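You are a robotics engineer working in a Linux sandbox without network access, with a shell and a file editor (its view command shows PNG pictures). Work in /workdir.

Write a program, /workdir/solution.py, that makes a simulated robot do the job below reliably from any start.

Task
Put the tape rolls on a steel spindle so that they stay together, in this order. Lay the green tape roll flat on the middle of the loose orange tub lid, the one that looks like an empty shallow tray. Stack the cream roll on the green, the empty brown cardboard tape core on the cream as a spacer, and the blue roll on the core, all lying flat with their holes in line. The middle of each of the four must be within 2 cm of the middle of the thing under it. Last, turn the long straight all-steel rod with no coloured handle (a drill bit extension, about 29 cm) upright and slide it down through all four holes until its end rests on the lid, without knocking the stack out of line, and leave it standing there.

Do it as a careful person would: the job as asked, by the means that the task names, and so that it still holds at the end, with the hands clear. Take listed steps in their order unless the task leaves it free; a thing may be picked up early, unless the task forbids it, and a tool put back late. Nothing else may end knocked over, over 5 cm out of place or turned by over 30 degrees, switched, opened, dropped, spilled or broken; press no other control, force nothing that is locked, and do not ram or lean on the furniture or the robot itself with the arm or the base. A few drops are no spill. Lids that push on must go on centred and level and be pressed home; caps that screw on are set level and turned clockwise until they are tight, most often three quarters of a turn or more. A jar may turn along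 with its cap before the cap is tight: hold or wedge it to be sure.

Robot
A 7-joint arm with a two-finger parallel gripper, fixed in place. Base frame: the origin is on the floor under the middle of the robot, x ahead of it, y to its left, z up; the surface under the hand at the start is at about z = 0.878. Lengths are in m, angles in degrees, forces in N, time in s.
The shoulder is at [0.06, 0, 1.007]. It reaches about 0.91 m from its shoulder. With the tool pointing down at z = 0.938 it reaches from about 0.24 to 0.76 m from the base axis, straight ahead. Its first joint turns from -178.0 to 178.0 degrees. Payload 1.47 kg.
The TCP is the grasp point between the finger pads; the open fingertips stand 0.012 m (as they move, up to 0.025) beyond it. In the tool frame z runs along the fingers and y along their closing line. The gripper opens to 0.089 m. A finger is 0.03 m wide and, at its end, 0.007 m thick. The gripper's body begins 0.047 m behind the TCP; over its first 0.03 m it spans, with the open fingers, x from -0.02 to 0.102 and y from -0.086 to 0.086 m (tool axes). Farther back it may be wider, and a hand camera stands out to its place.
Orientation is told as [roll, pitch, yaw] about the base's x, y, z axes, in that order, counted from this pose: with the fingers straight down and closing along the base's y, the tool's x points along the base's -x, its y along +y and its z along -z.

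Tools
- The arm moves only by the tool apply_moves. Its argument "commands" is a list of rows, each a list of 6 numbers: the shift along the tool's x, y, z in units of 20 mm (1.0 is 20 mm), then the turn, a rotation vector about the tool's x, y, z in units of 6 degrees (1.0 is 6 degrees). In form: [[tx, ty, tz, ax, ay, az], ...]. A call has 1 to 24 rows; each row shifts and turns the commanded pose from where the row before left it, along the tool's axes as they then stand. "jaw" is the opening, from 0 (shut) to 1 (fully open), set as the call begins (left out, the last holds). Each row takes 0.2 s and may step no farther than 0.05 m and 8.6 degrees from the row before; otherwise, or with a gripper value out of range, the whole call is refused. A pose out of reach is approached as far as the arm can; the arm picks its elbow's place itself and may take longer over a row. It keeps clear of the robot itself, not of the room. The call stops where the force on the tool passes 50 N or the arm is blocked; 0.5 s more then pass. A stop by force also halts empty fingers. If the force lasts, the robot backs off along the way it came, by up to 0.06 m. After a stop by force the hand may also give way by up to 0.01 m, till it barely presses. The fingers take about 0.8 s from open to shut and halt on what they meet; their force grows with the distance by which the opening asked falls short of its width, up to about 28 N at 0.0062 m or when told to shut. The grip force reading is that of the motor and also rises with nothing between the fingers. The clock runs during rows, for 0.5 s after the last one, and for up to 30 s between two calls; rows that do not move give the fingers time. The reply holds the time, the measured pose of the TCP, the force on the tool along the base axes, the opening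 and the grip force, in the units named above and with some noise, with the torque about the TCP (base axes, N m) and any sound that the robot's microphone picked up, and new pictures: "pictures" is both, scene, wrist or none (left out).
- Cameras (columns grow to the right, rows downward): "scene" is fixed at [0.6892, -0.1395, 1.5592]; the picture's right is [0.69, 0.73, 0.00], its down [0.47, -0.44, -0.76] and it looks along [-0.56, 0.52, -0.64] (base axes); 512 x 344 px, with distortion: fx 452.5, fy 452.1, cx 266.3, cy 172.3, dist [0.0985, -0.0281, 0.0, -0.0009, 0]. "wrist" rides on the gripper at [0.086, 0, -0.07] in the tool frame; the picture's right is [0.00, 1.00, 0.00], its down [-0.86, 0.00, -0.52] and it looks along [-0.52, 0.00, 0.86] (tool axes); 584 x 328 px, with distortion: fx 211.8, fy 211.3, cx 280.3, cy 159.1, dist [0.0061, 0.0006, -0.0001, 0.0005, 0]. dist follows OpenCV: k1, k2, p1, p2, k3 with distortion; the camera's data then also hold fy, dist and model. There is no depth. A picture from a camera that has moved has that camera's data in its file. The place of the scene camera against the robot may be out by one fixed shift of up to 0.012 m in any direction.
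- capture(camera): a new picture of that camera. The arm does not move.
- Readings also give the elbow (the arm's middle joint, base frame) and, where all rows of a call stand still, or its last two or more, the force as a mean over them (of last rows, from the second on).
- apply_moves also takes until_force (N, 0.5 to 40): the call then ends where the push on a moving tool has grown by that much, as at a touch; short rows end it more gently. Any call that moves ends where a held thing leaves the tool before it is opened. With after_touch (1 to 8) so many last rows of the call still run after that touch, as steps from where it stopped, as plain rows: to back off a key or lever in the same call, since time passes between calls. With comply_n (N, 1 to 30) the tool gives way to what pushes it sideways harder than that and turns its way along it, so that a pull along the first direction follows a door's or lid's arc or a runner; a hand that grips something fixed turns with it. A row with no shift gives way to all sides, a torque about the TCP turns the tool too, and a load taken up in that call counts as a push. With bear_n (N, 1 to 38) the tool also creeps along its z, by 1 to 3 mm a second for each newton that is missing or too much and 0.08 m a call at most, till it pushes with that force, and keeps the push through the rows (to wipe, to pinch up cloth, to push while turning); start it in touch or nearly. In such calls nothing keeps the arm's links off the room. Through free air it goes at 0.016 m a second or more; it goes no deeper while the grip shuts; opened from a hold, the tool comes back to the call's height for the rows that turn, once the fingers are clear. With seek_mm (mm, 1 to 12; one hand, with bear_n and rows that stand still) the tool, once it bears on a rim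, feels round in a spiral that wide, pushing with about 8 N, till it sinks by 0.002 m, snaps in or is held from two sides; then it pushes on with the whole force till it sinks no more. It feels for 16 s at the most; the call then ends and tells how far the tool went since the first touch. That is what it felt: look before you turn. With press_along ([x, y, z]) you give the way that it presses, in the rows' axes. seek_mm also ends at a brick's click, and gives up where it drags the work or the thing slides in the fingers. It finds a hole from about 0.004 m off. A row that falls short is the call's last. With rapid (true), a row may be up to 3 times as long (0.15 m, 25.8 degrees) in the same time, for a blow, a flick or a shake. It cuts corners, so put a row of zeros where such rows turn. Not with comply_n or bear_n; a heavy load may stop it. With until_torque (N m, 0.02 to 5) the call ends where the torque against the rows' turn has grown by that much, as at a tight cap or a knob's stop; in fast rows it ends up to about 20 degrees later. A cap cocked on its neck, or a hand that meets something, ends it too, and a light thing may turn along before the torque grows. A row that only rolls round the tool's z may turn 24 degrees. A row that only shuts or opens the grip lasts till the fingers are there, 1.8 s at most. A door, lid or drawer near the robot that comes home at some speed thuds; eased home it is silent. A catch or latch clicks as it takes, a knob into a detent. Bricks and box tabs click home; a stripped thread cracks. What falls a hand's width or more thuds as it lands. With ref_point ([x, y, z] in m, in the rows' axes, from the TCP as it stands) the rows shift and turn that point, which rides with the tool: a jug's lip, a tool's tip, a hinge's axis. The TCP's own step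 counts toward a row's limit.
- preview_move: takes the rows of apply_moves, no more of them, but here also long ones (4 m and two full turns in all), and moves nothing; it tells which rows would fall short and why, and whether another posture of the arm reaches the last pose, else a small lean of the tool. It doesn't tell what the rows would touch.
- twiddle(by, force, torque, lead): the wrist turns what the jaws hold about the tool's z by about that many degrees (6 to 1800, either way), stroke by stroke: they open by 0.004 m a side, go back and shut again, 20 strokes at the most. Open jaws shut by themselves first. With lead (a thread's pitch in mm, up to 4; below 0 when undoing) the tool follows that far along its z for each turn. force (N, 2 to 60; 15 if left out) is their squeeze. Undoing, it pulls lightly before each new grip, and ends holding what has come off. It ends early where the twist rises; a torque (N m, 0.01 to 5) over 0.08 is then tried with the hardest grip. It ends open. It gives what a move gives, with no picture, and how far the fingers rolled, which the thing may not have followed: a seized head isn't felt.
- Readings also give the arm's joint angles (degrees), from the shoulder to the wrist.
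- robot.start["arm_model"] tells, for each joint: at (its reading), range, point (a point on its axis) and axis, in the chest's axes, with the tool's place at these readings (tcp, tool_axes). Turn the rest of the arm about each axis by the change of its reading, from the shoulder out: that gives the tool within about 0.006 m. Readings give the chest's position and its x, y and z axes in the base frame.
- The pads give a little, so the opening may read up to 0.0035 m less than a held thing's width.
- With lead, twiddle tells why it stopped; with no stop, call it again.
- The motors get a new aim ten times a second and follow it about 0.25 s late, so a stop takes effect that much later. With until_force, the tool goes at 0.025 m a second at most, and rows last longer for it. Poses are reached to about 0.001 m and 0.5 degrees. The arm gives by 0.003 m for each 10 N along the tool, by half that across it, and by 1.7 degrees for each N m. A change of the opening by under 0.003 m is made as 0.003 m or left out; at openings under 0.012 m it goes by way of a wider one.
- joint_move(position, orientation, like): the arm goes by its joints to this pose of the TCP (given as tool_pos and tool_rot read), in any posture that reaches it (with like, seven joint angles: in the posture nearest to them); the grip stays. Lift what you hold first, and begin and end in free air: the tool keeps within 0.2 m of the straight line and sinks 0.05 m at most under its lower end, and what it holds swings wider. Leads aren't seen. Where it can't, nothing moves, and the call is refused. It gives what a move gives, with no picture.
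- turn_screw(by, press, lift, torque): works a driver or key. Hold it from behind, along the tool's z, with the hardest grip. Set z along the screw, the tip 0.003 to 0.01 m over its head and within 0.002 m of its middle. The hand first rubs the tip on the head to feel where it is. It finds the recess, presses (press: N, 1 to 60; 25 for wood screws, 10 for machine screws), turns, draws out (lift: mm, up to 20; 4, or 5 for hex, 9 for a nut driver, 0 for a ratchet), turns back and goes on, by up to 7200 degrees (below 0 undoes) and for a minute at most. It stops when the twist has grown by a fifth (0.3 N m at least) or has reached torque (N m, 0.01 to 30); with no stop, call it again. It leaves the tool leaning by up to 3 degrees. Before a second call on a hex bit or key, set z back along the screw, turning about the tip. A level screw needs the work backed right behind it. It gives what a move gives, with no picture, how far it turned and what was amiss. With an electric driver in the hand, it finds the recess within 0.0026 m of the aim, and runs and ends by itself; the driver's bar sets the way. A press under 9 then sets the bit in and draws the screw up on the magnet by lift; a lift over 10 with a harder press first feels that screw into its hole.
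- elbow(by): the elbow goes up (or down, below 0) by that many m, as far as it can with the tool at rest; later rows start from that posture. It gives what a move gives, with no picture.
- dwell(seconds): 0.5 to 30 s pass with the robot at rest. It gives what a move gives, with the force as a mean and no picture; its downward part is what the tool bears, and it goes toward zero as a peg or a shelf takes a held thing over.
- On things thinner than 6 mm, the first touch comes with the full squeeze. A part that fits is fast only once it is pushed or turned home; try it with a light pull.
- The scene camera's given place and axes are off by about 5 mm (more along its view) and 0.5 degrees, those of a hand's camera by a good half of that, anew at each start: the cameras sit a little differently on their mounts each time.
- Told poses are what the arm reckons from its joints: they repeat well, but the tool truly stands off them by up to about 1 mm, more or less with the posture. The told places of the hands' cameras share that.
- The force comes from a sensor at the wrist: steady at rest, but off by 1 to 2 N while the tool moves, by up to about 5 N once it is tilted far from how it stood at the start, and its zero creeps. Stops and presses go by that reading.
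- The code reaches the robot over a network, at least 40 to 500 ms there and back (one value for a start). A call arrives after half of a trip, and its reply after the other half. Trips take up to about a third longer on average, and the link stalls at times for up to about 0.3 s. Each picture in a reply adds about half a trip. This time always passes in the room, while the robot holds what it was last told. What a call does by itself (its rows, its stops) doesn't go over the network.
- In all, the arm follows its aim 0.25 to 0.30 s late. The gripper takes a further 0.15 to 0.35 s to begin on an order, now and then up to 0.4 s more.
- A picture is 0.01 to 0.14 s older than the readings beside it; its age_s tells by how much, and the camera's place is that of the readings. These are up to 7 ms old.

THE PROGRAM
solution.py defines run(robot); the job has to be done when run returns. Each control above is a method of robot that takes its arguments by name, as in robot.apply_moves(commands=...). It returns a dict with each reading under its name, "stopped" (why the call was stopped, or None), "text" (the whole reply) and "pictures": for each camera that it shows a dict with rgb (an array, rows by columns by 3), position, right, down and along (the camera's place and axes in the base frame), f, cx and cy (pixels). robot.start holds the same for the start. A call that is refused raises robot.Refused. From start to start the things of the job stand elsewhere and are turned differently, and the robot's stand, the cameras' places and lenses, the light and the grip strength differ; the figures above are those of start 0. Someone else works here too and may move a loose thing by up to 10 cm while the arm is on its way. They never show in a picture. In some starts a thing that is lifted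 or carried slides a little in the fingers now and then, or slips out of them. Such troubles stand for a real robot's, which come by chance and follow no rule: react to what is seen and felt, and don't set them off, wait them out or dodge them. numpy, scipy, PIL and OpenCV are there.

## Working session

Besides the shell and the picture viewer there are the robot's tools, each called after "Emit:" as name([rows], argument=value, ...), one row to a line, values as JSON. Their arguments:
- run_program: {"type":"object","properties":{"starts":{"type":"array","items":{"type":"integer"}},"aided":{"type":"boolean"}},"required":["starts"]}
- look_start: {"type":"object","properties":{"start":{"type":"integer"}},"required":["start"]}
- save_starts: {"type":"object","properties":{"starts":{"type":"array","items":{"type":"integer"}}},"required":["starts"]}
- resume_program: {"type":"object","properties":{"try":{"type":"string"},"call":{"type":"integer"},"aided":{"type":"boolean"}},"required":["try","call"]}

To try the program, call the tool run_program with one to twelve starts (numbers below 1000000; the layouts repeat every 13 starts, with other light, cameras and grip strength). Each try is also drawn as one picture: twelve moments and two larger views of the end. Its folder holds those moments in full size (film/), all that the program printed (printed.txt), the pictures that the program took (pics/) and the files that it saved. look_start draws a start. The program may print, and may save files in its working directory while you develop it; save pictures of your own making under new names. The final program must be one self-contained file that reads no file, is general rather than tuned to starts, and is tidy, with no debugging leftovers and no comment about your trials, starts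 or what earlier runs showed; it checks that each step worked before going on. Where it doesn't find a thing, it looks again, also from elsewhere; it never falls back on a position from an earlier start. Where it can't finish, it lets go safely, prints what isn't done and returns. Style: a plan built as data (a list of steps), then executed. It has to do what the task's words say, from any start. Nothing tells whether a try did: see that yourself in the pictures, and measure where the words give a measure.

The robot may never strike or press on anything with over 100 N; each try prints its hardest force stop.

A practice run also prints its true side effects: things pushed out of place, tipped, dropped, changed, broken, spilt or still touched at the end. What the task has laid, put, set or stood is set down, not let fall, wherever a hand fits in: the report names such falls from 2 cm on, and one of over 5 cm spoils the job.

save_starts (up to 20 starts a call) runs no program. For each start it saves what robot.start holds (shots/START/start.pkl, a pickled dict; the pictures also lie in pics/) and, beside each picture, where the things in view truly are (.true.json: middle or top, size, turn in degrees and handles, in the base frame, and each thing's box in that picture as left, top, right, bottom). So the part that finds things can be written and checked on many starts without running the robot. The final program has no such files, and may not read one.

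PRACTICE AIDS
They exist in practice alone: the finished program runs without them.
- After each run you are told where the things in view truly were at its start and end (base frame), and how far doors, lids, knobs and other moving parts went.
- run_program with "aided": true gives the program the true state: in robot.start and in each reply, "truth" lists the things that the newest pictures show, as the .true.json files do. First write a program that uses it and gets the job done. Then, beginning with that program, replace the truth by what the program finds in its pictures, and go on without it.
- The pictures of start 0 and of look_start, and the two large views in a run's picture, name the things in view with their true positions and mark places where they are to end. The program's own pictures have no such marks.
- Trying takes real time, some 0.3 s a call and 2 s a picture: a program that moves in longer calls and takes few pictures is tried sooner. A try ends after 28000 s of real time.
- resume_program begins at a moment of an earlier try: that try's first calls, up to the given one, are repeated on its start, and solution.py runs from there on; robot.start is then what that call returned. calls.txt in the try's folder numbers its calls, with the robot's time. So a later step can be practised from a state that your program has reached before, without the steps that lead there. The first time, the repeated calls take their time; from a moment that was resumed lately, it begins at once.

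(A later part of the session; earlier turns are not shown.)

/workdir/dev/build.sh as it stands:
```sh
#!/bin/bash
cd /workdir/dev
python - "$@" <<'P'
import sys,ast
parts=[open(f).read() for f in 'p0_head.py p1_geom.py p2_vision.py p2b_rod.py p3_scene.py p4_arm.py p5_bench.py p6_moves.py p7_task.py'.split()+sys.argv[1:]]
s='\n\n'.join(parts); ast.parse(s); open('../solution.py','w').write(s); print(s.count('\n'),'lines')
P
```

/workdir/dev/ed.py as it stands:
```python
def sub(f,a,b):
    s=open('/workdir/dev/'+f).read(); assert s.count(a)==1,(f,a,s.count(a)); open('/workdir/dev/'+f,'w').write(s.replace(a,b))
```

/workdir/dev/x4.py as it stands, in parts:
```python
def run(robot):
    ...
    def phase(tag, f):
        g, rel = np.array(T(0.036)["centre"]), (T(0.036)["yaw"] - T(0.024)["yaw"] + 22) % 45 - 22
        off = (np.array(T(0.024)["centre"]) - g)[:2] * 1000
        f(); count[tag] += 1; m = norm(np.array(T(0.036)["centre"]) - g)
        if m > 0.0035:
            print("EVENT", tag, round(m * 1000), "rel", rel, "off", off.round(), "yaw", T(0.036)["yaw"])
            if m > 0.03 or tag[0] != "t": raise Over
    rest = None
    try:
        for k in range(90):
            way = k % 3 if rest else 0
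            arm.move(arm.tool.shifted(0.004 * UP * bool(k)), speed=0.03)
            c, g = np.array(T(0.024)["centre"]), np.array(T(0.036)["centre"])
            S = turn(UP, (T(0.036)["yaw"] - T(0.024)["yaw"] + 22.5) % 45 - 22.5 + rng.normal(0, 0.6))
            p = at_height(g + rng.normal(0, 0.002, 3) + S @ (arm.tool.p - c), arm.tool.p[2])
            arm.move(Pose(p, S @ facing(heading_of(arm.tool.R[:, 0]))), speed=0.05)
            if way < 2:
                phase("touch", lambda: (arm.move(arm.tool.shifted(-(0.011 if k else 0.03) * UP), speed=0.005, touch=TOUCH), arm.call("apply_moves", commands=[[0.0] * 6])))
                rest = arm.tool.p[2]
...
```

Emit:
run_program(starts=[2012,2003,2004,2007,2009,2010], aided=true)

```text
start 2012: the program ran to its end; ended at 94 s after 42 calls; force stops 0; side effects: tape roll is still touched; picture: runs/034_start2012/film.png
truly, at the start (base frame, m): tape roll middle [0.431, 0.134, 0.916], turned 45.0 degrees; tub lid middle [0.307, 0.204, 0.903], turned -44.0 degrees; tape roll middle [0.219, 0.346, 0.909], turned 45.0 degrees; spent tape roll middle [0.525, 0.242, 0.916], turned 45.0 degrees; tape roll middle [0.594, 0.396, 0.922], turned 45.0 degrees; drill bit extension middle [0.415, 0.413, 0.904], turned 22.0 degrees; water bottle cap middle [0.14, 0.423, 1.095], turned 65.0 degrees; water bottle middle [0.14, 0.423, 0.992], turned 65.0 degrees; half sandpaper sheet middle [0.081, 0.605, 0.975], its own corners [[0.082, 0.498, 0.975], [0.185, 0.633, 0.975], [0.081, 0.712, 0.976], [-0.022, 0.576, 0.975]], 100% lying open; small mixing paddle middle [0.225, 0.507, 0.909], turned -39.0 degrees; patch compound tub middle [0.089, 0.612, 0.926], turned 49.0 degrees
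truly, at the end (base frame, m): tape roll middle [0.44, 0.133, 0.916], turned 46.0 degrees; tub lid middle [0.307, 0.204, 0.903], turned -44.0 degrees; tape roll middle [0.434, 0.135, 0.947], turned 47.0 degrees; spent tape roll middle [0.525, 0.242, 0.916], turned 45.0 degrees; tape roll middle [0.594, 0.396, 0.922], turned 45.0 degrees; drill bit extension middle [0.415, 0.413, 0.904], turned 22.0 degrees; sandpaper pack middle [0.677, -0.041, 0.882], turned 43.0 degrees; nail set middle [0.675, 0.3, 0.905], turned -17.0 degrees; hose swivel middle [0.718, 0.364, 0.913], turned 25.0 degrees; spare cabinet panel middle [0.504, 0.469, 0.888], turned 44.0 degrees; nut driver middle [0.693, 0.46, 0.908], turned 31.0 degrees
truly, parts that move: spray bottle trigger turns from 0 (shut) to 24 (open) degrees: -0 at the start, -0 to -0 on the way, -0 at the end
EVENT shut 9 rel 0.0 off [2. 1.] yaw 46.0
over Over()
{'touch': 1, 'open0': 1, 'shut': 1}

start 2003: the program ran to its end; ended at 234 s after 149 calls; force stops 0; side effects: tape roll is still touched; picture: runs/034_start2003/film.png
truly, at the start (base frame, m): tape roll middle [0.361, 0.205, 0.916], turned 45.0 degrees; tub lid middle [0.269, 0.325, 0.903], turned 135.0 degrees; tape roll middle [0.188, 0.44, 0.909], turned -140.0 degrees; spent tape roll middle [0.454, 0.313, 0.916], turned 45.0 degrees; tape roll middle [0.523, 0.467, 0.922], turned 45.0 degrees; drill bit extension middle [0.344, 0.484, 0.904], turned 22.0 degrees; water bottle cap middle [0.069, 0.494, 1.095], turned 65.0 degrees; water bottle middle [0.069, 0.494, 0.992], turned 65.0 degrees; small mixing paddle middle [0.154, 0.578, 0.909], turned -39.0 degrees; half sandpaper sheet middle [0.011, 0.675, 0.975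], its own corners [[0.011, 0.568, 0.975], [0.114, 0.704, 0.975], [0.01, 0.782, 0.976], [-0.092, 0.647, 0.975]], 100% lying open; patch compound tub middle [0.018, 0.682, 0.926], turned 49.0 degrees
truly, at the end (base frame, m): tape roll middle [0.337, 0.188, 0.916], turned 71.0 degrees; tub lid middle [0.269, 0.326, 0.903], turned 135.0 degrees; tape roll middle [0.36, 0.199, 0.946], turned -176.0 degrees; spent tape roll middle [0.454, 0.313, 0.916], turned 45.0 degrees; tape roll middle [0.523, 0.467, 0.922], turned 45.0 degrees; drill bit extension middle [0.344, 0.484, 0.904], turned 22.0 degrees; sandpaper pack middle [0.607, 0.03, 0.882], turned 43.0 degrees; nail set middle [0.605, 0.372, 0.905], turned -17.0 degrees; spray bottle trigger middle [0.722, 0.167, 0.982], turned to -0.0 degrees (shut 0.0, open 24.0); spare cabinet panel middle [0.433, 0.54, 0.888], turned 44.0 degrees; spray bottle middle [0.755, 0.175, 0.887], turned -165.0 degrees; sandpaper scrap middle [0.688, -0.125, 0.879], its own corners [[0.69, -0.173, 0.878], [0.736, -0.127, 0.878], [0.686, -0.077, 0.878], [0.64, -0.123, 0.878]], 100% lying open
truly, parts that move: spray bottle trigger turns from 0 (shut) to 24 (open) degrees: -0 at the start, -0 to -0 on the way, -0 at the end
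EVENT shut 28 rel -1.0 off [-2. -2.] yaw 71.0
over Over()
{'touch': 12, 'open0': 6, 'shut': 17, 'open1': 6, 'open2': 5}

start 2004: the program ran to its end; ended at 124 s after 70 calls; force stops 0; side effects: tape roll is still touched; picture: runs/034_start2004/film.png
truly, at the start (base frame, m): tape roll middle [0.431, 0.205, 0.916], turned 45.0 degrees; tub lid middle [0.304, 0.28, 0.903], turned 136.0 degrees; tape roll middle [0.219, 0.417, 0.909], turned 45.0 degrees; spent tape roll middle [0.525, 0.313, 0.916], turned 45.0 degrees; tape roll middle [0.594, 0.467, 0.922], turned 45.0 degrees; drill bit extension middle [0.415, 0.484, 0.904], turned 22.0 degrees; sandpaper pack middle [0.677, 0.03, 0.882], turned 43.0 degrees
truly, at the end (base frame, m): tape roll middle [0.433, 0.203, 0.916], turned 41.0 degrees; tub lid middle [0.304, 0.28, 0.903], turned 136.0 degrees; tape roll middle [0.43, 0.207, 0.946], turned 44.0 degrees; spent tape roll middle [0.525, 0.313, 0.916], turned 45.0 degrees; tape roll middle [0.594, 0.467, 0.922], turned 45.0 degrees; drill bit extension middle [0.415, 0.484, 0.904], turned 22.0 degrees; sandpaper pack middle [0.677, 0.03, 0.882], turned 43.0 degrees; nail set middle [0.675, 0.371, 0.905], turned -17.0 degrees; spray bottle trigger middle [0.793, 0.167, 0.982], turned to -0.0 degrees (shut 0.0, open 24.0); hose swivel middle [0.718, 0.435, 0.913], turned 25.0 degrees; spare cabinet panel middle [0.504, 0.539, 0.888], turned 44.0 degrees; spray bottle middle [0.826, 0.175, 0.887], turned -165.0 degrees; sandpaper scrap middle [0.759, -0.125, 0.879], its own corners [[0.76, -0.173, 0.878], [0.806, -0.127, 0.878], [0.757, -0.078, 0.878], [0.711, -0.124, 0.878]], 100% lying open; nut driver middle [0.693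, 0.53, 0.908], turned 31.0 degrees; water bottle middle [0.14, 0.494, 0.992], turned 65.0 degrees
truly, parts that move: spray bottle trigger turns from 0 (shut) to 24 (open) degrees: -0 at the start, -0 to -0 on the way, -0 at the end
EVENT shut 4 rel 1.0 off [-1.  1.] yaw 41.0
over Over()
{'touch': 4, 'open0': 2, 'shut': 5, 'open1': 2, 'open2': 1}

start 2007: the program ran to its end; ended at 156 s after 89 calls; force stops 0; side effects: tape roll is still touched; picture: runs/034_start2007/film.png
truly, at the start (base frame, m): tape roll middle [0.431, 0.205, 0.916], turned 45.0 degrees; tub lid middle [0.339, 0.325, 0.903], turned 135.0 degrees; tape roll middle [0.219, 0.417, 0.909], turned 45.0 degrees; spent tape roll middle [0.56, 0.29, 0.916], turned -151.0 degrees; tape roll middle [0.594, 0.467, 0.922], turned 45.0 degrees; drill bit extension middle [0.415, 0.484, 0.904], turned 22.0 degrees; water bottle cap middle [0.14, 0.494, 1.095], turned 65.0 degrees; sandpaper pack middle [0.677, 0.03, 0.882], turned 43.0 degrees; water bottle middle [0.14, 0.494, 0.992], turned 65.0 degrees; nail set middle [0.675, 0.371, 0.905], turned -17.0 degrees
truly, at the end (base frame, m): tape roll middle [0.444, 0.205, 0.916], turned 34.0 degrees; tub lid middle [0.339, 0.325, 0.903], turned 135.0 degrees; tape roll middle [0.44, 0.205, 0.946], turned 35.0 degrees; spent tape roll middle [0.56, 0.29, 0.916], turned -151.0 degrees; tape roll middle [0.594, 0.467, 0.922], turned 45.0 degrees; drill bit extension middle [0.415, 0.484, 0.904], turned 22.0 degrees; sandpaper pack middle [0.677, 0.03, 0.882], turned 43.0 degrees; nail set middle [0.675, 0.371, 0.905], turned -17.0 degrees; hose swivel middle [0.718, 0.435, 0.913], turned 25.0 degrees; spare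 cabinet panel middle [0.504, 0.539, 0.888], turned 44.0 degrees; nut driver middle [0.693, 0.53, 0.908], turned 31.0 degrees
truly, parts that move: spray bottle trigger turns from 0 (shut) to 24 (open) degrees: -0 at the start, -0 to -0 on the way, -0 at the end
EVENT touch 9 rel 0.0 off [1. 2.] yaw 36.0
EVENT shut 4 rel 0.0 off [0. 2.] yaw 34.0
over Over()
{'touch': 6, 'open0': 3, 'shut': 8, 'open1': 3, 'open2': 2}

start 2009: the program ran to its end; ended at 102 s after 55 calls; force stops 1, the hardest at 50 N; side effects: tape roll on the floor; tape roll is still touched; tape roll doesn't lie flat; picture: runs/034_start2009/film.png
truly, at the start (base frame, m): tape roll middle [0.396, 0.099, 0.916], turned 45.0 degrees; tub lid middle [0.304, 0.219, 0.903], turned 135.0 degrees; tape roll middle [0.206, 0.317, 0.909], turned -133.0 degrees; spent tape roll middle [0.49, 0.207, 0.916], turned 45.0 degrees; tape roll middle [0.559, 0.361, 0.922], turned 45.0 degrees; drill bit extension middle [0.38, 0.378, 0.904], turned 22.0 degrees; water bottle middle [0.104, 0.388, 0.992], turned 65.0 degrees; spare cabinet panel middle [0.469, 0.433, 0.888], turned 44.0 degrees; small mixing paddle middle [0.189, 0.472, 0.909], turned -39.0 degrees; nail set middle [0.64, 0.265, 0.905], turned -17.0 degrees; spray wand middle [0.418, 0.642, 0.915], turned 13.0 degrees; half sandpaper sheet middle [0.046, 0.569, 0.975], its own corners [[0.047, 0.462, 0.975], [0.149, 0.598, 0.975], [0.045, 0.676, 0.976], [-0.057, 0.541, 0.975]], 100% lying open; nut driver middle [0.658, 0.424, 0.908], turned 31.0 degrees; hose swivel middle [0.682, 0.329, 0.913], turned 25.0 degrees
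truly, at the end (base frame, m): tape roll middle [0.417, -0.071, 0.849], turned -164.0 degrees; tub lid middle [0.304, 0.219, 0.903], turned 135.0 degrees; tape roll middle [0.396, 0.093, 0.949], turned -84.0 degrees; spent tape roll middle [0.49, 0.207, 0.916], turned 45.0 degrees; tape roll middle [0.559, 0.361, 0.922], turned 45.0 degrees; drill bit extension middle [0.38, 0.378, 0.904], turned 22.0 degrees; sandpaper pack middle [0.644, -0.078, 0.882], turned 44.0 degrees; spare cabinet panel middle [0.469, 0.433, 0.888], turned 44.0 degrees
truly, parts that move: spray bottle trigger turns from 0 (shut) to 24 (open) degrees: -0 at the start, -0 to -0 on the way, -0 at the end
EVENT shut 167 rel -1.0 off [ 0. -2.] yaw -156.0
over Over()
{'touch': 2, 'open0': 1, 'shut': 3, 'open1': 1, 'open2': 1}

start 2010: the program ran to its end; ended at 89 s after 40 calls; force stops 0; side effects: none; picture: runs/034_start2010/film.png
truly, at the start (base frame, m): tape roll middle [0.325, 0.17, 0.916], turned 45.0 degrees; tub lid middle [0.191, 0.272, 0.903], turned 131.0 degrees; tape roll middle [0.113, 0.382, 0.909], turned 45.0 degrees; spent tape roll middle [0.419, 0.277, 0.916], turned 45.0 degrees; tape roll middle [0.488, 0.431, 0.922], turned 45.0 degrees; drill bit extension middle [0.309, 0.448, 0.904], turned 22.0 degrees; nail set middle [0.569, 0.336, 0.905], turned -17.0 degrees; hose swivel middle [0.612, 0.399, 0.913], turned 25.0 degrees; spare cabinet panel middle [0.398, 0.504, 0.888], turned 44.0 degrees; spray bottle trigger middle [0.687, 0.131, 0.982], turned to -0.0 degrees (shut 0.0, open 24.0); nut driver middle [0.587, 0.495, 0.908], turned 31.0 degrees; sandpaper pack middle [0.571, -0.006, 0.882], turned 43.0 degrees; water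 bottle cap middle [0.033, 0.459, 1.095], turned 65.0 degrees; spray gun extension middle [0.648, 0.507, 0.919], turned 33.0 degrees; water bottle middle [0.034, 0.458, 0.992], turned 65.0 degrees
truly, at the end (base frame, m): tape roll middle [0.327, 0.162, 0.916], turned 46.0 degrees; tub lid middle [0.191, 0.272, 0.903], turned 131.0 degrees; tape roll middle [0.325, 0.168, 0.946], turned -1.0 degrees; spent tape roll middle [0.419, 0.277, 0.916], turned 45.0 degrees; tape roll middle [0.488, 0.431, 0.922], turned 45.0 degrees; drill bit extension middle [0.309, 0.448, 0.904], turned 22.0 degrees; sandpaper pack middle [0.571, -0.006, 0.882], turned 43.0 degrees; nail set middle [0.569, 0.336, 0.905], turned -17.0 degrees; spray bottle trigger middle [0.687, 0.131, 0.982], turned to -0.0 degrees (shut 0.0, open 24.0); hose swivel middle [0.612, 0.399, 0.913], turned 25.0 degrees; spare cabinet panel middle [0.398, 0.504, 0.888], turned 44.0 degrees; spray bottle middle [0.72, 0.14, 0.887], turned -165.0 degrees; sandpaper scrap middle [0.653, -0.161, 0.879], its own corners [[0.654, -0.208, 0.878], [0.7, -0.162, 0.878], [0.651, -0.113, 0.878], [0.605, -0.159, 0.878]], 100% lying open
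truly, parts that move: spray bottle trigger turns from 0 (shut) to 24 (open) degrees: -0 at the start, -0 to -0 on the way, -0 at the end
EVENT open0 8 rel 0.0 off [ 1. -2.] yaw 46.0
over Over()
{'touch': 1, 'open0': 1}
```

```bash
cd /workdir/dev && python - <<'E'
from ed import sub
sub('x4.py','if m > 0.03 or tag[0] != "t": raise Over','if m > 0.05 or (tag[0] == "o" and m > 0.007) or (tag == "shut" and not 0.017 < arm.opening < 0.028): raise Over')
sub('x4.py','way = k % 3 if rest else 0','way = (k + 1) % 2')
sub('x4.py','range(90)','range(50)')
E
./build.sh x4.py
```

```text
1744 lines
```

Emit:
run_program(starts=[2001,2002,2003,2004,2005,2006,2007,2008], aided=true)

```text
start 2001: the program ran to its end; ended at 359 s after 231 calls; force stops 0; side effects: tape roll is still touched; tape roll doesn't lie flat; picture: runs/035_start2001/film.png
truly, at the start (base frame, m): tape roll middle [0.457, 0.107, 0.916], turned 142.0 degrees; tub lid middle [0.339, 0.255, 0.903], turned 135.0 degrees; tape roll middle [0.219, 0.346, 0.909], turned 45.0 degrees; spent tape roll middle [0.525, 0.242, 0.916], turned 45.0 degrees; tape roll middle [0.594, 0.396, 0.922], turned 45.0 degrees; drill bit extension middle [0.415, 0.413, 0.904], turned 22.0 degrees; water bottle cap middle [0.14, 0.423, 1.095], turned 65.0 degrees; water bottle middle [0.14, 0.423, 0.992], turned 65.0 degrees; half sandpaper sheet middle [0.081, 0.605, 0.975], its own corners [[0.082, 0.498, 0.975], [0.185, 0.633, 0.975], [0.081, 0.712, 0.976], [-0.022, 0.576, 0.975]], 100% lying open; patch compound tub middle [0.089, 0.612, 0.926], turned 49.0 degrees; small mixing paddle middle [0.225, 0.507, 0.909], turned -39.0 degrees
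truly, at the end (base frame, m): tape roll middle [0.517, 0.028, 0.906], turned 104.0 degrees; tub lid middle [0.339, 0.256, 0.903], turned 135.0 degrees; tape roll middle [0.485, 0.089, 0.947], turned 37.0 degrees; spent tape roll middle [0.525, 0.244, 0.916], turned 45.0 degrees; tape roll middle [0.594, 0.398, 0.922], turned 45.0 degrees; drill bit extension middle [0.415, 0.413, 0.904], turned 22.0 degrees; sandpaper pack middle [0.678, -0.042, 0.882], turned 43.0 degrees; spray bottle trigger middle [0.793, 0.096, 0.982], turned to -0.0 degrees (shut 0.0, open 24.0); nail set middle [0.675, 0.302, 0.905], turned -17.0 degrees; sandpaper scrap middle [0.759, -0.196, 0.879], its own corners [[0.76, -0.244, 0.878], [0.806, -0.198, 0.878], [0.757, -0.148, 0.878], [0.711, -0.194, 0.878]], 100% lying open; spray bottle middle [0.826, 0.104, 0.887], turned -165.0 degrees; hose swivel middle [0.718, 0.365, 0.913], turned 25.0 degrees; spare cabinet panel middle [0.504, 0.469, 0.888], turned 44.0 degrees
truly, parts that move: spray bottle trigger turns from 0 (shut) to 24 (open) degrees: -0 at the start, -0 to -0 on the way, -0 at the end
EVENT shut 5 rel 1.0 off [-3. -1.] yaw 146.0
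EVENT shut 23 rel 0.0 off [ 1. -3.] yaw 139.0
EVENT touch 6 rel 0.0 off [ 2. -1.] yaw 133.0
EVENT touch 38 rel -1.0 off [2. 0.] yaw 177.0
EVENT touch 14 rel 0.0 off [-2.  1.] yaw 173.0
EVENT shut 73 rel 1.0 off [-1. -4.] yaw 104.0
over Over()
{'touch': 28, 'open1': 14, 'shut': 28, 'open0': 14}

start 2002: the program ran to its end; ended at 589 s after 385 calls; force stops 0; side effects: tape roll is still touched; tape roll doesn't lie flat; tape roll doesn't lie flat; picture: runs/035_start2002/film.png
truly, at the start (base frame, m): tape roll middle [0.325, 0.17, 0.916], turned 45.0 degrees; tub lid middle [0.233, 0.29, 0.903], turned 135.0 degrees; tape roll middle [0.123, 0.369, 0.909], turned 53.0 degrees; spent tape roll middle [0.419, 0.277, 0.916], turned 45.0 degrees; tape roll middle [0.488, 0.431, 0.922], turned 45.0 degrees; drill bit extension middle [0.309, 0.448, 0.904], turned 22.0 degrees; spare cabinet panel middle [0.398, 0.504, 0.888], turned 44.0 degrees; nail set middle [0.569, 0.336, 0.905], turned -17.0 degrees; water bottle cap middle [0.033, 0.459, 1.095], turned 65.0 degrees; hose swivel middle [0.612, 0.4, 0.913], turned 25.0 degrees; nut driver middle [0.587, 0.495, 0.908], turned 31.0 degrees; water bottle middle [0.034, 0.458, 0.992], turned 65.0 degrees; small mixing paddle middle [0.119, 0.542, 0.909], turned -39.0 degrees; spray gun extension middle [0.648, 0.507, 0.919], turned 33.0 degrees; pry bar middle [0.542, 0.639, 0.915], turned -27.0 degrees; spray wand middle [0.347, 0.713, 0.915], turned 13.0 degrees
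truly, at the end (base frame, m): tape roll middle [0.386, 0.102, 0.915], turned -8.0 degrees; tub lid middle [0.233, 0.291, 0.903], turned 135.0 degrees; tape roll middle [0.391, 0.08, 0.941], turned 74.0 degrees; spent tape roll middle [0.419, 0.279, 0.916], turned 45.0 degrees; tape roll middle [0.488, 0.434, 0.922], turned 45.0 degrees; drill bit extension middle [0.309, 0.449, 0.904], turned 22.0 degrees; sandpaper pack middle [0.571, -0.006, 0.882], turned 43.0 degrees; nail set middle [0.569, 0.337, 0.905], turned -17.0 degrees; hose swivel middle [0.612, 0.401, 0.913], turned 25.0 degrees; spare cabinet panel middle [0.398, 0.504, 0.888], turned 44.0 degrees
truly, parts that move: spray bottle trigger turns from 0 (shut) to 24 (open) degrees: -0 at the start, -0 to -0 on the way, -0 at the end
EVENT shut 4 rel -1.0 off [ 0. -1.] yaw 43.0
EVENT open1 5 rel 0.0 off [ 2. -1.] yaw 46.0
EVENT touch 24 rel 2.0 off [0. 1.] yaw 21.0
EVENT shut 11 rel 0.0 off [ 1. -1.] yaw 15.0
EVENT touch 25 rel -1.0 off [ 0. -2.] yaw -1.0
EVENT open0 4 rel 1.0 off [3. 2.] yaw 3.0
EVENT shut 8 rel 0.0 off [3. 0.] yaw -4.0
EVENT shut 28 rel 1.0 off [ 1. -2.] yaw -27.0
EVENT shut 14 rel -1.0 off [-3.  3.] yaw -12.0
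EVENT shut 14 rel 1.0 off [ 1. -2.] yaw -17.0
EVENT open1 5 rel 0.0 off [ 2. -2.] yaw -15.0
EVENT shut 5 rel 5.0 off [ 7. -4.] yaw -9.0
EVENT open0 4 rel 7.0 off [  7. -23.] yaw -9.0
EVENT shut 4 rel 7.0 off [  2. -17.] yaw -8.0
over Over()
{'touch': 50, 'open1': 25, 'shut': 50, 'open0': 25}

start 2003: the program ran to its end; ended at 385 s after 251 calls; force stops 0; side effects: none; picture: runs/035_start2003/film.png
truly, at the start (base frame, m): tape roll middle [0.361, 0.205, 0.916], turned 45.0 degrees; tub lid middle [0.269, 0.325, 0.903], turned 135.0 degrees; tape roll middle [0.188, 0.44, 0.909], turned -140.0 degrees; spent tape roll middle [0.454, 0.313, 0.916], turned 45.0 degrees; tape roll middle [0.523, 0.467, 0.922], turned 45.0 degrees; drill bit extension middle [0.344, 0.484, 0.904], turned 22.0 degrees; water bottle cap middle [0.069, 0.494, 1.095], turned 65.0 degrees; water bottle middle [0.069, 0.494, 0.992], turned 65.0 degrees; small mixing paddle middle [0.154, 0.578, 0.909], turned -39.0 degrees; half sandpaper sheet middle [0.011, 0.675, 0.975], its own corners [[0.011, 0.568, 0.975], [0.114, 0.704, 0.975], [0.01, 0.782, 0.976], [-0.092, 0.647, 0.975]], 100% lying open; patch compound tub middle [0.018, 0.682, 0.926], turned 49.0 degrees
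truly, at the end (base frame, m): tape roll middle [0.431, 0.202, 0.916], turned 27.0 degrees; tub lid middle [0.269, 0.326, 0.903], turned 135.0 degrees; tape roll middle [0.416, 0.2, 0.946], turned 166.0 degrees; spent tape roll middle [0.461, 0.322, 0.916], turned 50.0 degrees; tape roll middle [0.523, 0.469, 0.922], turned 45.0 degrees; drill bit extension middle [0.344, 0.484, 0.904], turned 22.0 degrees; sandpaper pack middle [0.607, 0.03, 0.882], turned 43.0 degrees; nail set middle [0.605, 0.372, 0.905], turned -17.0 degrees; spray bottle trigger middle [0.722, 0.167, 0.982], turned to -0.0 degrees (shut 0.0, open 24.0); spray bottle middle [0.755, 0.175, 0.887], turned -165.0 degrees; spare cabinet panel middle [0.433, 0.54, 0.888], turned 44.0 degrees
truly, parts that move: spray bottle trigger turns from 0 (shut) to 24 (open) degrees: -0 at the start, -0 to -0 on the way, -0 at the end
EVENT shut 21 rel 1.0 off [2. 2.] yaw 26.0
EVENT shut 10 rel -2.0 off [0. 2.] yaw 31.0
EVENT shut 45 rel 0.0 off [2. 1.] yaw 25.0
EVENT open1 8 rel 1.0 off [-3.  1.] yaw 27.0
over Over()
{'touch': 31, 'open1': 16, 'shut': 30, 'open0': 15}

start 2004: the program ran to its end; ended at 362 s after 244 calls; force stops 0; side effects: none; picture: runs/035_start2004/film.png
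truly, at the start (base frame, m): tape roll middle [0.431, 0.205, 0.916], turned 45.0 degrees; tub lid middle [0.304, 0.28, 0.903], turned 136.0 degrees; tape roll middle [0.219, 0.417, 0.909], turned 45.0 degrees; spent tape roll middle [0.525, 0.313, 0.916], turned 45.0 degrees; tape roll middle [0.594, 0.467, 0.922], turned 45.0 degrees; drill bit extension middle [0.415, 0.484, 0.904], turned 22.0 degrees; sandpaper pack middle [0.677, 0.03, 0.882], turned 43.0 degrees
truly, at the end (base frame, m): tape roll middle [0.427, 0.162, 0.916], turned 81.0 degrees; tub lid middle [0.304, 0.281, 0.903], turned 136.0 degrees; tape roll middle [0.425, 0.172, 0.946], turned 22.0 degrees; spent tape roll middle [0.525, 0.313, 0.916], turned 45.0 degrees; tape roll middle [0.594, 0.468, 0.922], turned 45.0 degrees; drill bit extension middle [0.415, 0.484, 0.904], turned 22.0 degrees; sandpaper pack middle [0.677, 0.03, 0.882], turned 43.0 degrees; nail set middle [0.675, 0.372, 0.905], turned -17.0 degrees; spray bottle trigger middle [0.793, 0.167, 0.982], turned to -0.0 degrees (shut 0.0, open 24.0); sandpaper scrap middle [0.759, -0.125, 0.879], its own corners [[0.76, -0.173, 0.878], [0.806, -0.127, 0.878], [0.757, -0.078, 0.878], [0.711, -0.124, 0.878]], 100% lying open; hose swivel middle [0.718, 0.435, 0.913], turned 25.0 degrees; spare cabinet panel middle [0.504, 0.539, 0.888], turned 44.0 degrees; spray bottle middle [0.826, 0.175, 0.887], turned -165.0 degrees
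truly, parts that move: spray bottle trigger turns from 0 (shut) to 24 (open) degrees: -0 at the start, -0 to -0 on the way, -0 at the end
EVENT touch 25 rel -1.0 off [-3.  0.] yaw 62.0
EVENT shut 6 rel 0.0 off [1. 1.] yaw 71.0
EVENT open0 4 rel 1.0 off [1. 0.] yaw 73.0
EVENT open0 11 rel 0.0 off [ 0. -5.] yaw 81.0
over Over()
{'touch': 30, 'open1': 15, 'shut': 29, 'open0': 15}

start 2005: the program ran to its end; ended at 165 s after 105 calls; force stops 1, the hardest at 50 N; side effects: tape roll is still touched; tape roll doesn't lie flat; picture: runs/035_start2005/film.png
truly, at the start (base frame, m): tape roll middle [0.396, 0.24, 0.916], turned 45.0 degrees; tub lid middle [0.304, 0.361, 0.903], turned 135.0 degrees; tape roll middle [0.17, 0.413, 0.909], turned 138.0 degrees; spent tape roll middle [0.49, 0.348, 0.916], turned 45.0 degrees; tape roll middle [0.559, 0.502, 0.922], turned 45.0 degrees; drill bit extension middle [0.379, 0.519, 0.904], turned 22.0 degrees; water bottle cap middle [0.104, 0.529, 1.095], turned 65.0 degrees; spare cabinet panel middle [0.469, 0.575, 0.888], turned 44.0 degrees; water bottle middle [0.104, 0.529, 0.992], turned 65.0 degrees; small mixing paddle middle [0.189, 0.613, 0.909], turned -39.0 degrees; nail set middle [0.64, 0.407, 0.905], turned -17.0 degrees; hose swivel middle [0.682, 0.47, 0.913], turned 25.0 degrees; nut driver middle [0.658, 0.566, 0.908], turned 31.0 degrees
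truly, at the end (base frame, m): tape roll middle [0.491, 0.155, 0.908], turned 89.0 degrees; tub lid middle [0.304, 0.361, 0.903], turned 135.0 degrees; tape roll middle [0.439, 0.229, 0.95], turned -177.0 degrees; spent tape roll middle [0.49, 0.349, 0.916], turned 45.0 degrees; tape roll middle [0.559, 0.503, 0.922], turned 45.0 degrees; drill bit extension middle [0.379, 0.519, 0.904], turned 22.0 degrees; sandpaper pack middle [0.642, 0.065, 0.882], turned 43.0 degrees; nail set middle [0.64, 0.407, 0.905], turned -17.0 degrees; spray bottle trigger middle [0.758, 0.202, 0.982], turned to -0.0 degrees (shut 0.0, open 24.0); hose swivel middle [0.682, 0.471, 0.913], turned 25.0 degrees; spray bottle middle [0.79, 0.211, 0.887], turned -165.0 degrees; spare cabinet panel middle [0.469, 0.575, 0.888], turned 44.0 degrees; sandpaper scrap middle [0.723, -0.09, 0.879], its own corners [[0.725, -0.138, 0.878], [0.771, -0.092, 0.878], [0.722, -0.042, 0.878], [0.676, -0.088, 0.878]], 100% lying open; nut driver middle [0.658, 0.566, 0.908], turned 31.0 degrees; spray gun extension middle [0.719, 0.578, 0.919], turned 33.0 degrees
truly, parts that move: spray bottle trigger turns from 0 (shut) to 24 (open) degrees: -0 at the start, -0 to -0 on the way, -0 at the end
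EVENT shut 42 rel 0.0 off [ 1. -2.] yaw 9.0
EVENT shut 95 rel 0.0 off [ 3. -3.] yaw 89.0
over Over()
{'touch': 10, 'open1': 5, 'shut': 10, 'open0': 5}

start 2006: the program ran to its end; ended at 574 s after 385 calls; force stops 0; side effects: tape roll is still touched; picture: runs/035_start2006/film.png
truly, at the start (base frame, m): tape roll middle [0.431, 0.205, 0.916], turned 45.0 degrees; tub lid middle [0.339, 0.325, 0.903], turned 135.0 degrees; tape roll middle [0.219, 0.417, 0.909], turned 45.0 degrees; spent tape roll middle [0.542, 0.29, 0.916], turned -37.0 degrees; tape roll middle [0.594, 0.467, 0.922], turned 45.0 degrees; drill bit extension middle [0.415, 0.484, 0.904], turned 22.0 degrees; water bottle cap middle [0.14, 0.494, 1.095], turned 65.0 degrees; water bottle middle [0.14, 0.494, 0.992], turned 65.0 degrees
truly, at the end (base frame, m): tape roll middle [0.471, 0.172, 0.916], turned 18.0 degrees; tub lid middle [0.339, 0.327, 0.903], turned 135.0 degrees; tape roll middle [0.47, 0.173, 0.946], turned 18.0 degrees; spent tape roll middle [0.542, 0.292, 0.916], turned -37.0 degrees; tape roll middle [0.594, 0.47, 0.922], turned 45.0 degrees; drill bit extension middle [0.415, 0.485, 0.904], turned 22.0 degrees; sandpaper pack middle [0.677, 0.03, 0.882], turned 43.0 degrees; nail set middle [0.675, 0.373, 0.905], turned -17.0 degrees; hose swivel middle [0.718, 0.436, 0.913], turned 25.0 degrees; spare cabinet panel middle [0.504, 0.539, 0.888], turned 44.0 degrees
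truly, parts that move: spray bottle trigger turns from 0 (shut) to 24 (open) degrees: -0 at the start, -0 to -0 on the way, -0 at the end
EVENT open0 4 rel 1.0 off [ 1. -1.] yaw 33.0
EVENT shut 5 rel -5.0 off [-1.  2.] yaw 35.0
EVENT shut 23 rel 0.0 off [ 0. -1.] yaw 21.0
EVENT open0 4 rel 0.0 off [4. 1.] yaw 18.0
{'touch': 50, 'open1': 25, 'shut': 50, 'open0': 25}

start 2007: the program ran to its end; ended at 111 s after 57 calls; force stops 0; side effects: tape roll is still touched; picture: runs/035_start2007/film.png
truly, at the start (base frame, m): tape roll middle [0.431, 0.205, 0.916], turned 45.0 degrees; tub lid middle [0.339, 0.325, 0.903], turned 135.0 degrees; tape roll middle [0.219, 0.417, 0.909], turned 45.0 degrees; spent tape roll middle [0.56, 0.29, 0.916], turned -151.0 degrees; tape roll middle [0.594, 0.467, 0.922], turned 45.0 degrees; drill bit extension middle [0.415, 0.484, 0.904], turned 22.0 degrees; water bottle cap middle [0.14, 0.494, 1.095], turned 65.0 degrees; sandpaper pack middle [0.677, 0.03, 0.882], turned 43.0 degrees; water bottle middle [0.14, 0.494, 0.992], turned 65.0 degrees; nail set middle [0.675, 0.371, 0.905], turned -17.0 degrees
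truly, at the end (base frame, m): tape roll middle [0.404, 0.145, 0.916], turned 89.0 degrees; tub lid middle [0.339, 0.325, 0.903], turned 135.0 degrees; tape roll middle [0.442, 0.198, 0.95], turned 23.0 degrees; spent tape roll middle [0.56, 0.29, 0.916], turned -151.0 degrees; tape roll middle [0.594, 0.467, 0.922], turned 45.0 degrees; drill bit extension middle [0.415, 0.484, 0.904], turned 22.0 degrees; sandpaper pack middle [0.677, 0.03, 0.882], turned 43.0 degrees; nail set middle [0.675, 0.371, 0.905], turned -17.0 degrees; hose swivel middle [0.718, 0.435, 0.913], turned 25.0 degrees; spare cabinet panel middle [0.504, 0.539, 0.888], turned 44.0 degrees; nut driver middle [0.693, 0.53, 0.908], turned 31.0 degrees
truly, parts that move: spray bottle trigger turns from 0 (shut) to 24 (open) degrees: -0 at the start, -0 to -0 on the way, -0 at the end
EVENT shut 14 rel 0.0 off [1. 2.] yaw 33.0
EVENT shut 69 rel 2.0 off [-5. -3.] yaw 89.0
over Over()
{'touch': 3, 'open1': 2, 'shut': 3, 'open0': 1}

start 2008: the program ran to its end; ended at 154 s after 91 calls; force stops 1, the hardest at 50 N; side effects: tape roll is still touched; tape roll is still touched; picture: runs/035_start2008/film.png
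truly, at the start (base frame, m): tape roll middle [0.396, 0.17, 0.916], turned 45.0 degrees; tub lid middle [0.304, 0.29, 0.903], turned 135.0 degrees; tape roll middle [0.155, 0.339, 0.909], turned 46.0 degrees; spent tape roll middle [0.49, 0.277, 0.916], turned 45.0 degrees; tape roll middle [0.559, 0.431, 0.922], turned 45.0 degrees; drill bit extension middle [0.38, 0.448, 0.904], turned 22.0 degrees; water bottle cap middle [0.104, 0.459, 1.095], turned 65.0 degrees; water bottle middle [0.104, 0.458, 0.992], turned 65.0 degrees; small mixing paddle middle [0.189, 0.542, 0.909], turned -39.0 degrees; half sandpaper sheet middle [0.046, 0.64, 0.975], its own corners [[0.047, 0.533, 0.975], [0.149, 0.669, 0.975], [0.045, 0.747, 0.976], [-0.057, 0.611, 0.975]], 100% lying open; patch compound tub middle [0.053, 0.647, 0.926], turned 49.0 degrees; spare cabinet panel middle [0.469, 0.504, 0.888], turned 44.0 degrees
truly, at the end (base frame, m): tape roll middle [0.425, 0.054, 0.914], turned 60.0 degrees; tub lid middle [0.304, 0.29, 0.903], turned 135.0 degrees; tape roll middle [0.388, 0.147, 0.951], turned 94.0 degrees; spent tape roll middle [0.49, 0.278, 0.916], turned 45.0 degrees; tape roll middle [0.559, 0.432, 0.922], turned 45.0 degrees; drill bit extension middle [0.38, 0.448, 0.904], turned 22.0 degrees; sandpaper pack middle [0.642, -0.006, 0.882], turned 43.0 degrees; nail set middle [0.64, 0.336, 0.905], turned -17.0 degrees; spray bottle trigger middle [0.758, 0.131, 0.982], turned to -0.0 degrees (shut 0.0, open 24.0); hose swivel middle [0.682, 0.4, 0.913], turned 25.0 degrees; spare cabinet panel middle [0.469, 0.504, 0.888], turned 44.0 degrees; spray bottle middle [0.79, 0.14, 0.887], turned -165.0 degrees; sandpaper scrap middle [0.723, -0.161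, 0.879], its own corners [[0.725, -0.208, 0.878], [0.771, -0.162, 0.878], [0.722, -0.113, 0.878], [0.676, -0.159, 0.878]], 100% lying open; nut driver middle [0.658, 0.495, 0.908], turned 31.0 degrees
truly, parts that move: spray bottle trigger turns from 0 (shut) to 24 (open) degrees: -0 at the start, -0 to -0 on the way, -0 at the end
EVENT shut 21 rel 0.0 off [-2. -2.] yaw 42.0
EVENT shut 7 rel -1.0 off [ 0. -1.] yaw 48.0
EVENT shut 101 rel 0.0 off [ 1. -2.] yaw 60.0
over Over()
{'touch': 8, 'open1': 4, 'shut': 8, 'open0': 4}
```

```bash
cd /workdir/dev && ./build.sh && md5sum ../solution.py final_v2.py
```

```text
1709 lines
3eaa3f9a0f221eab39dcd64b134824bf  ../solution.py
3eaa3f9a0f221eab39dcd64b134824bf  final_v2.py
```

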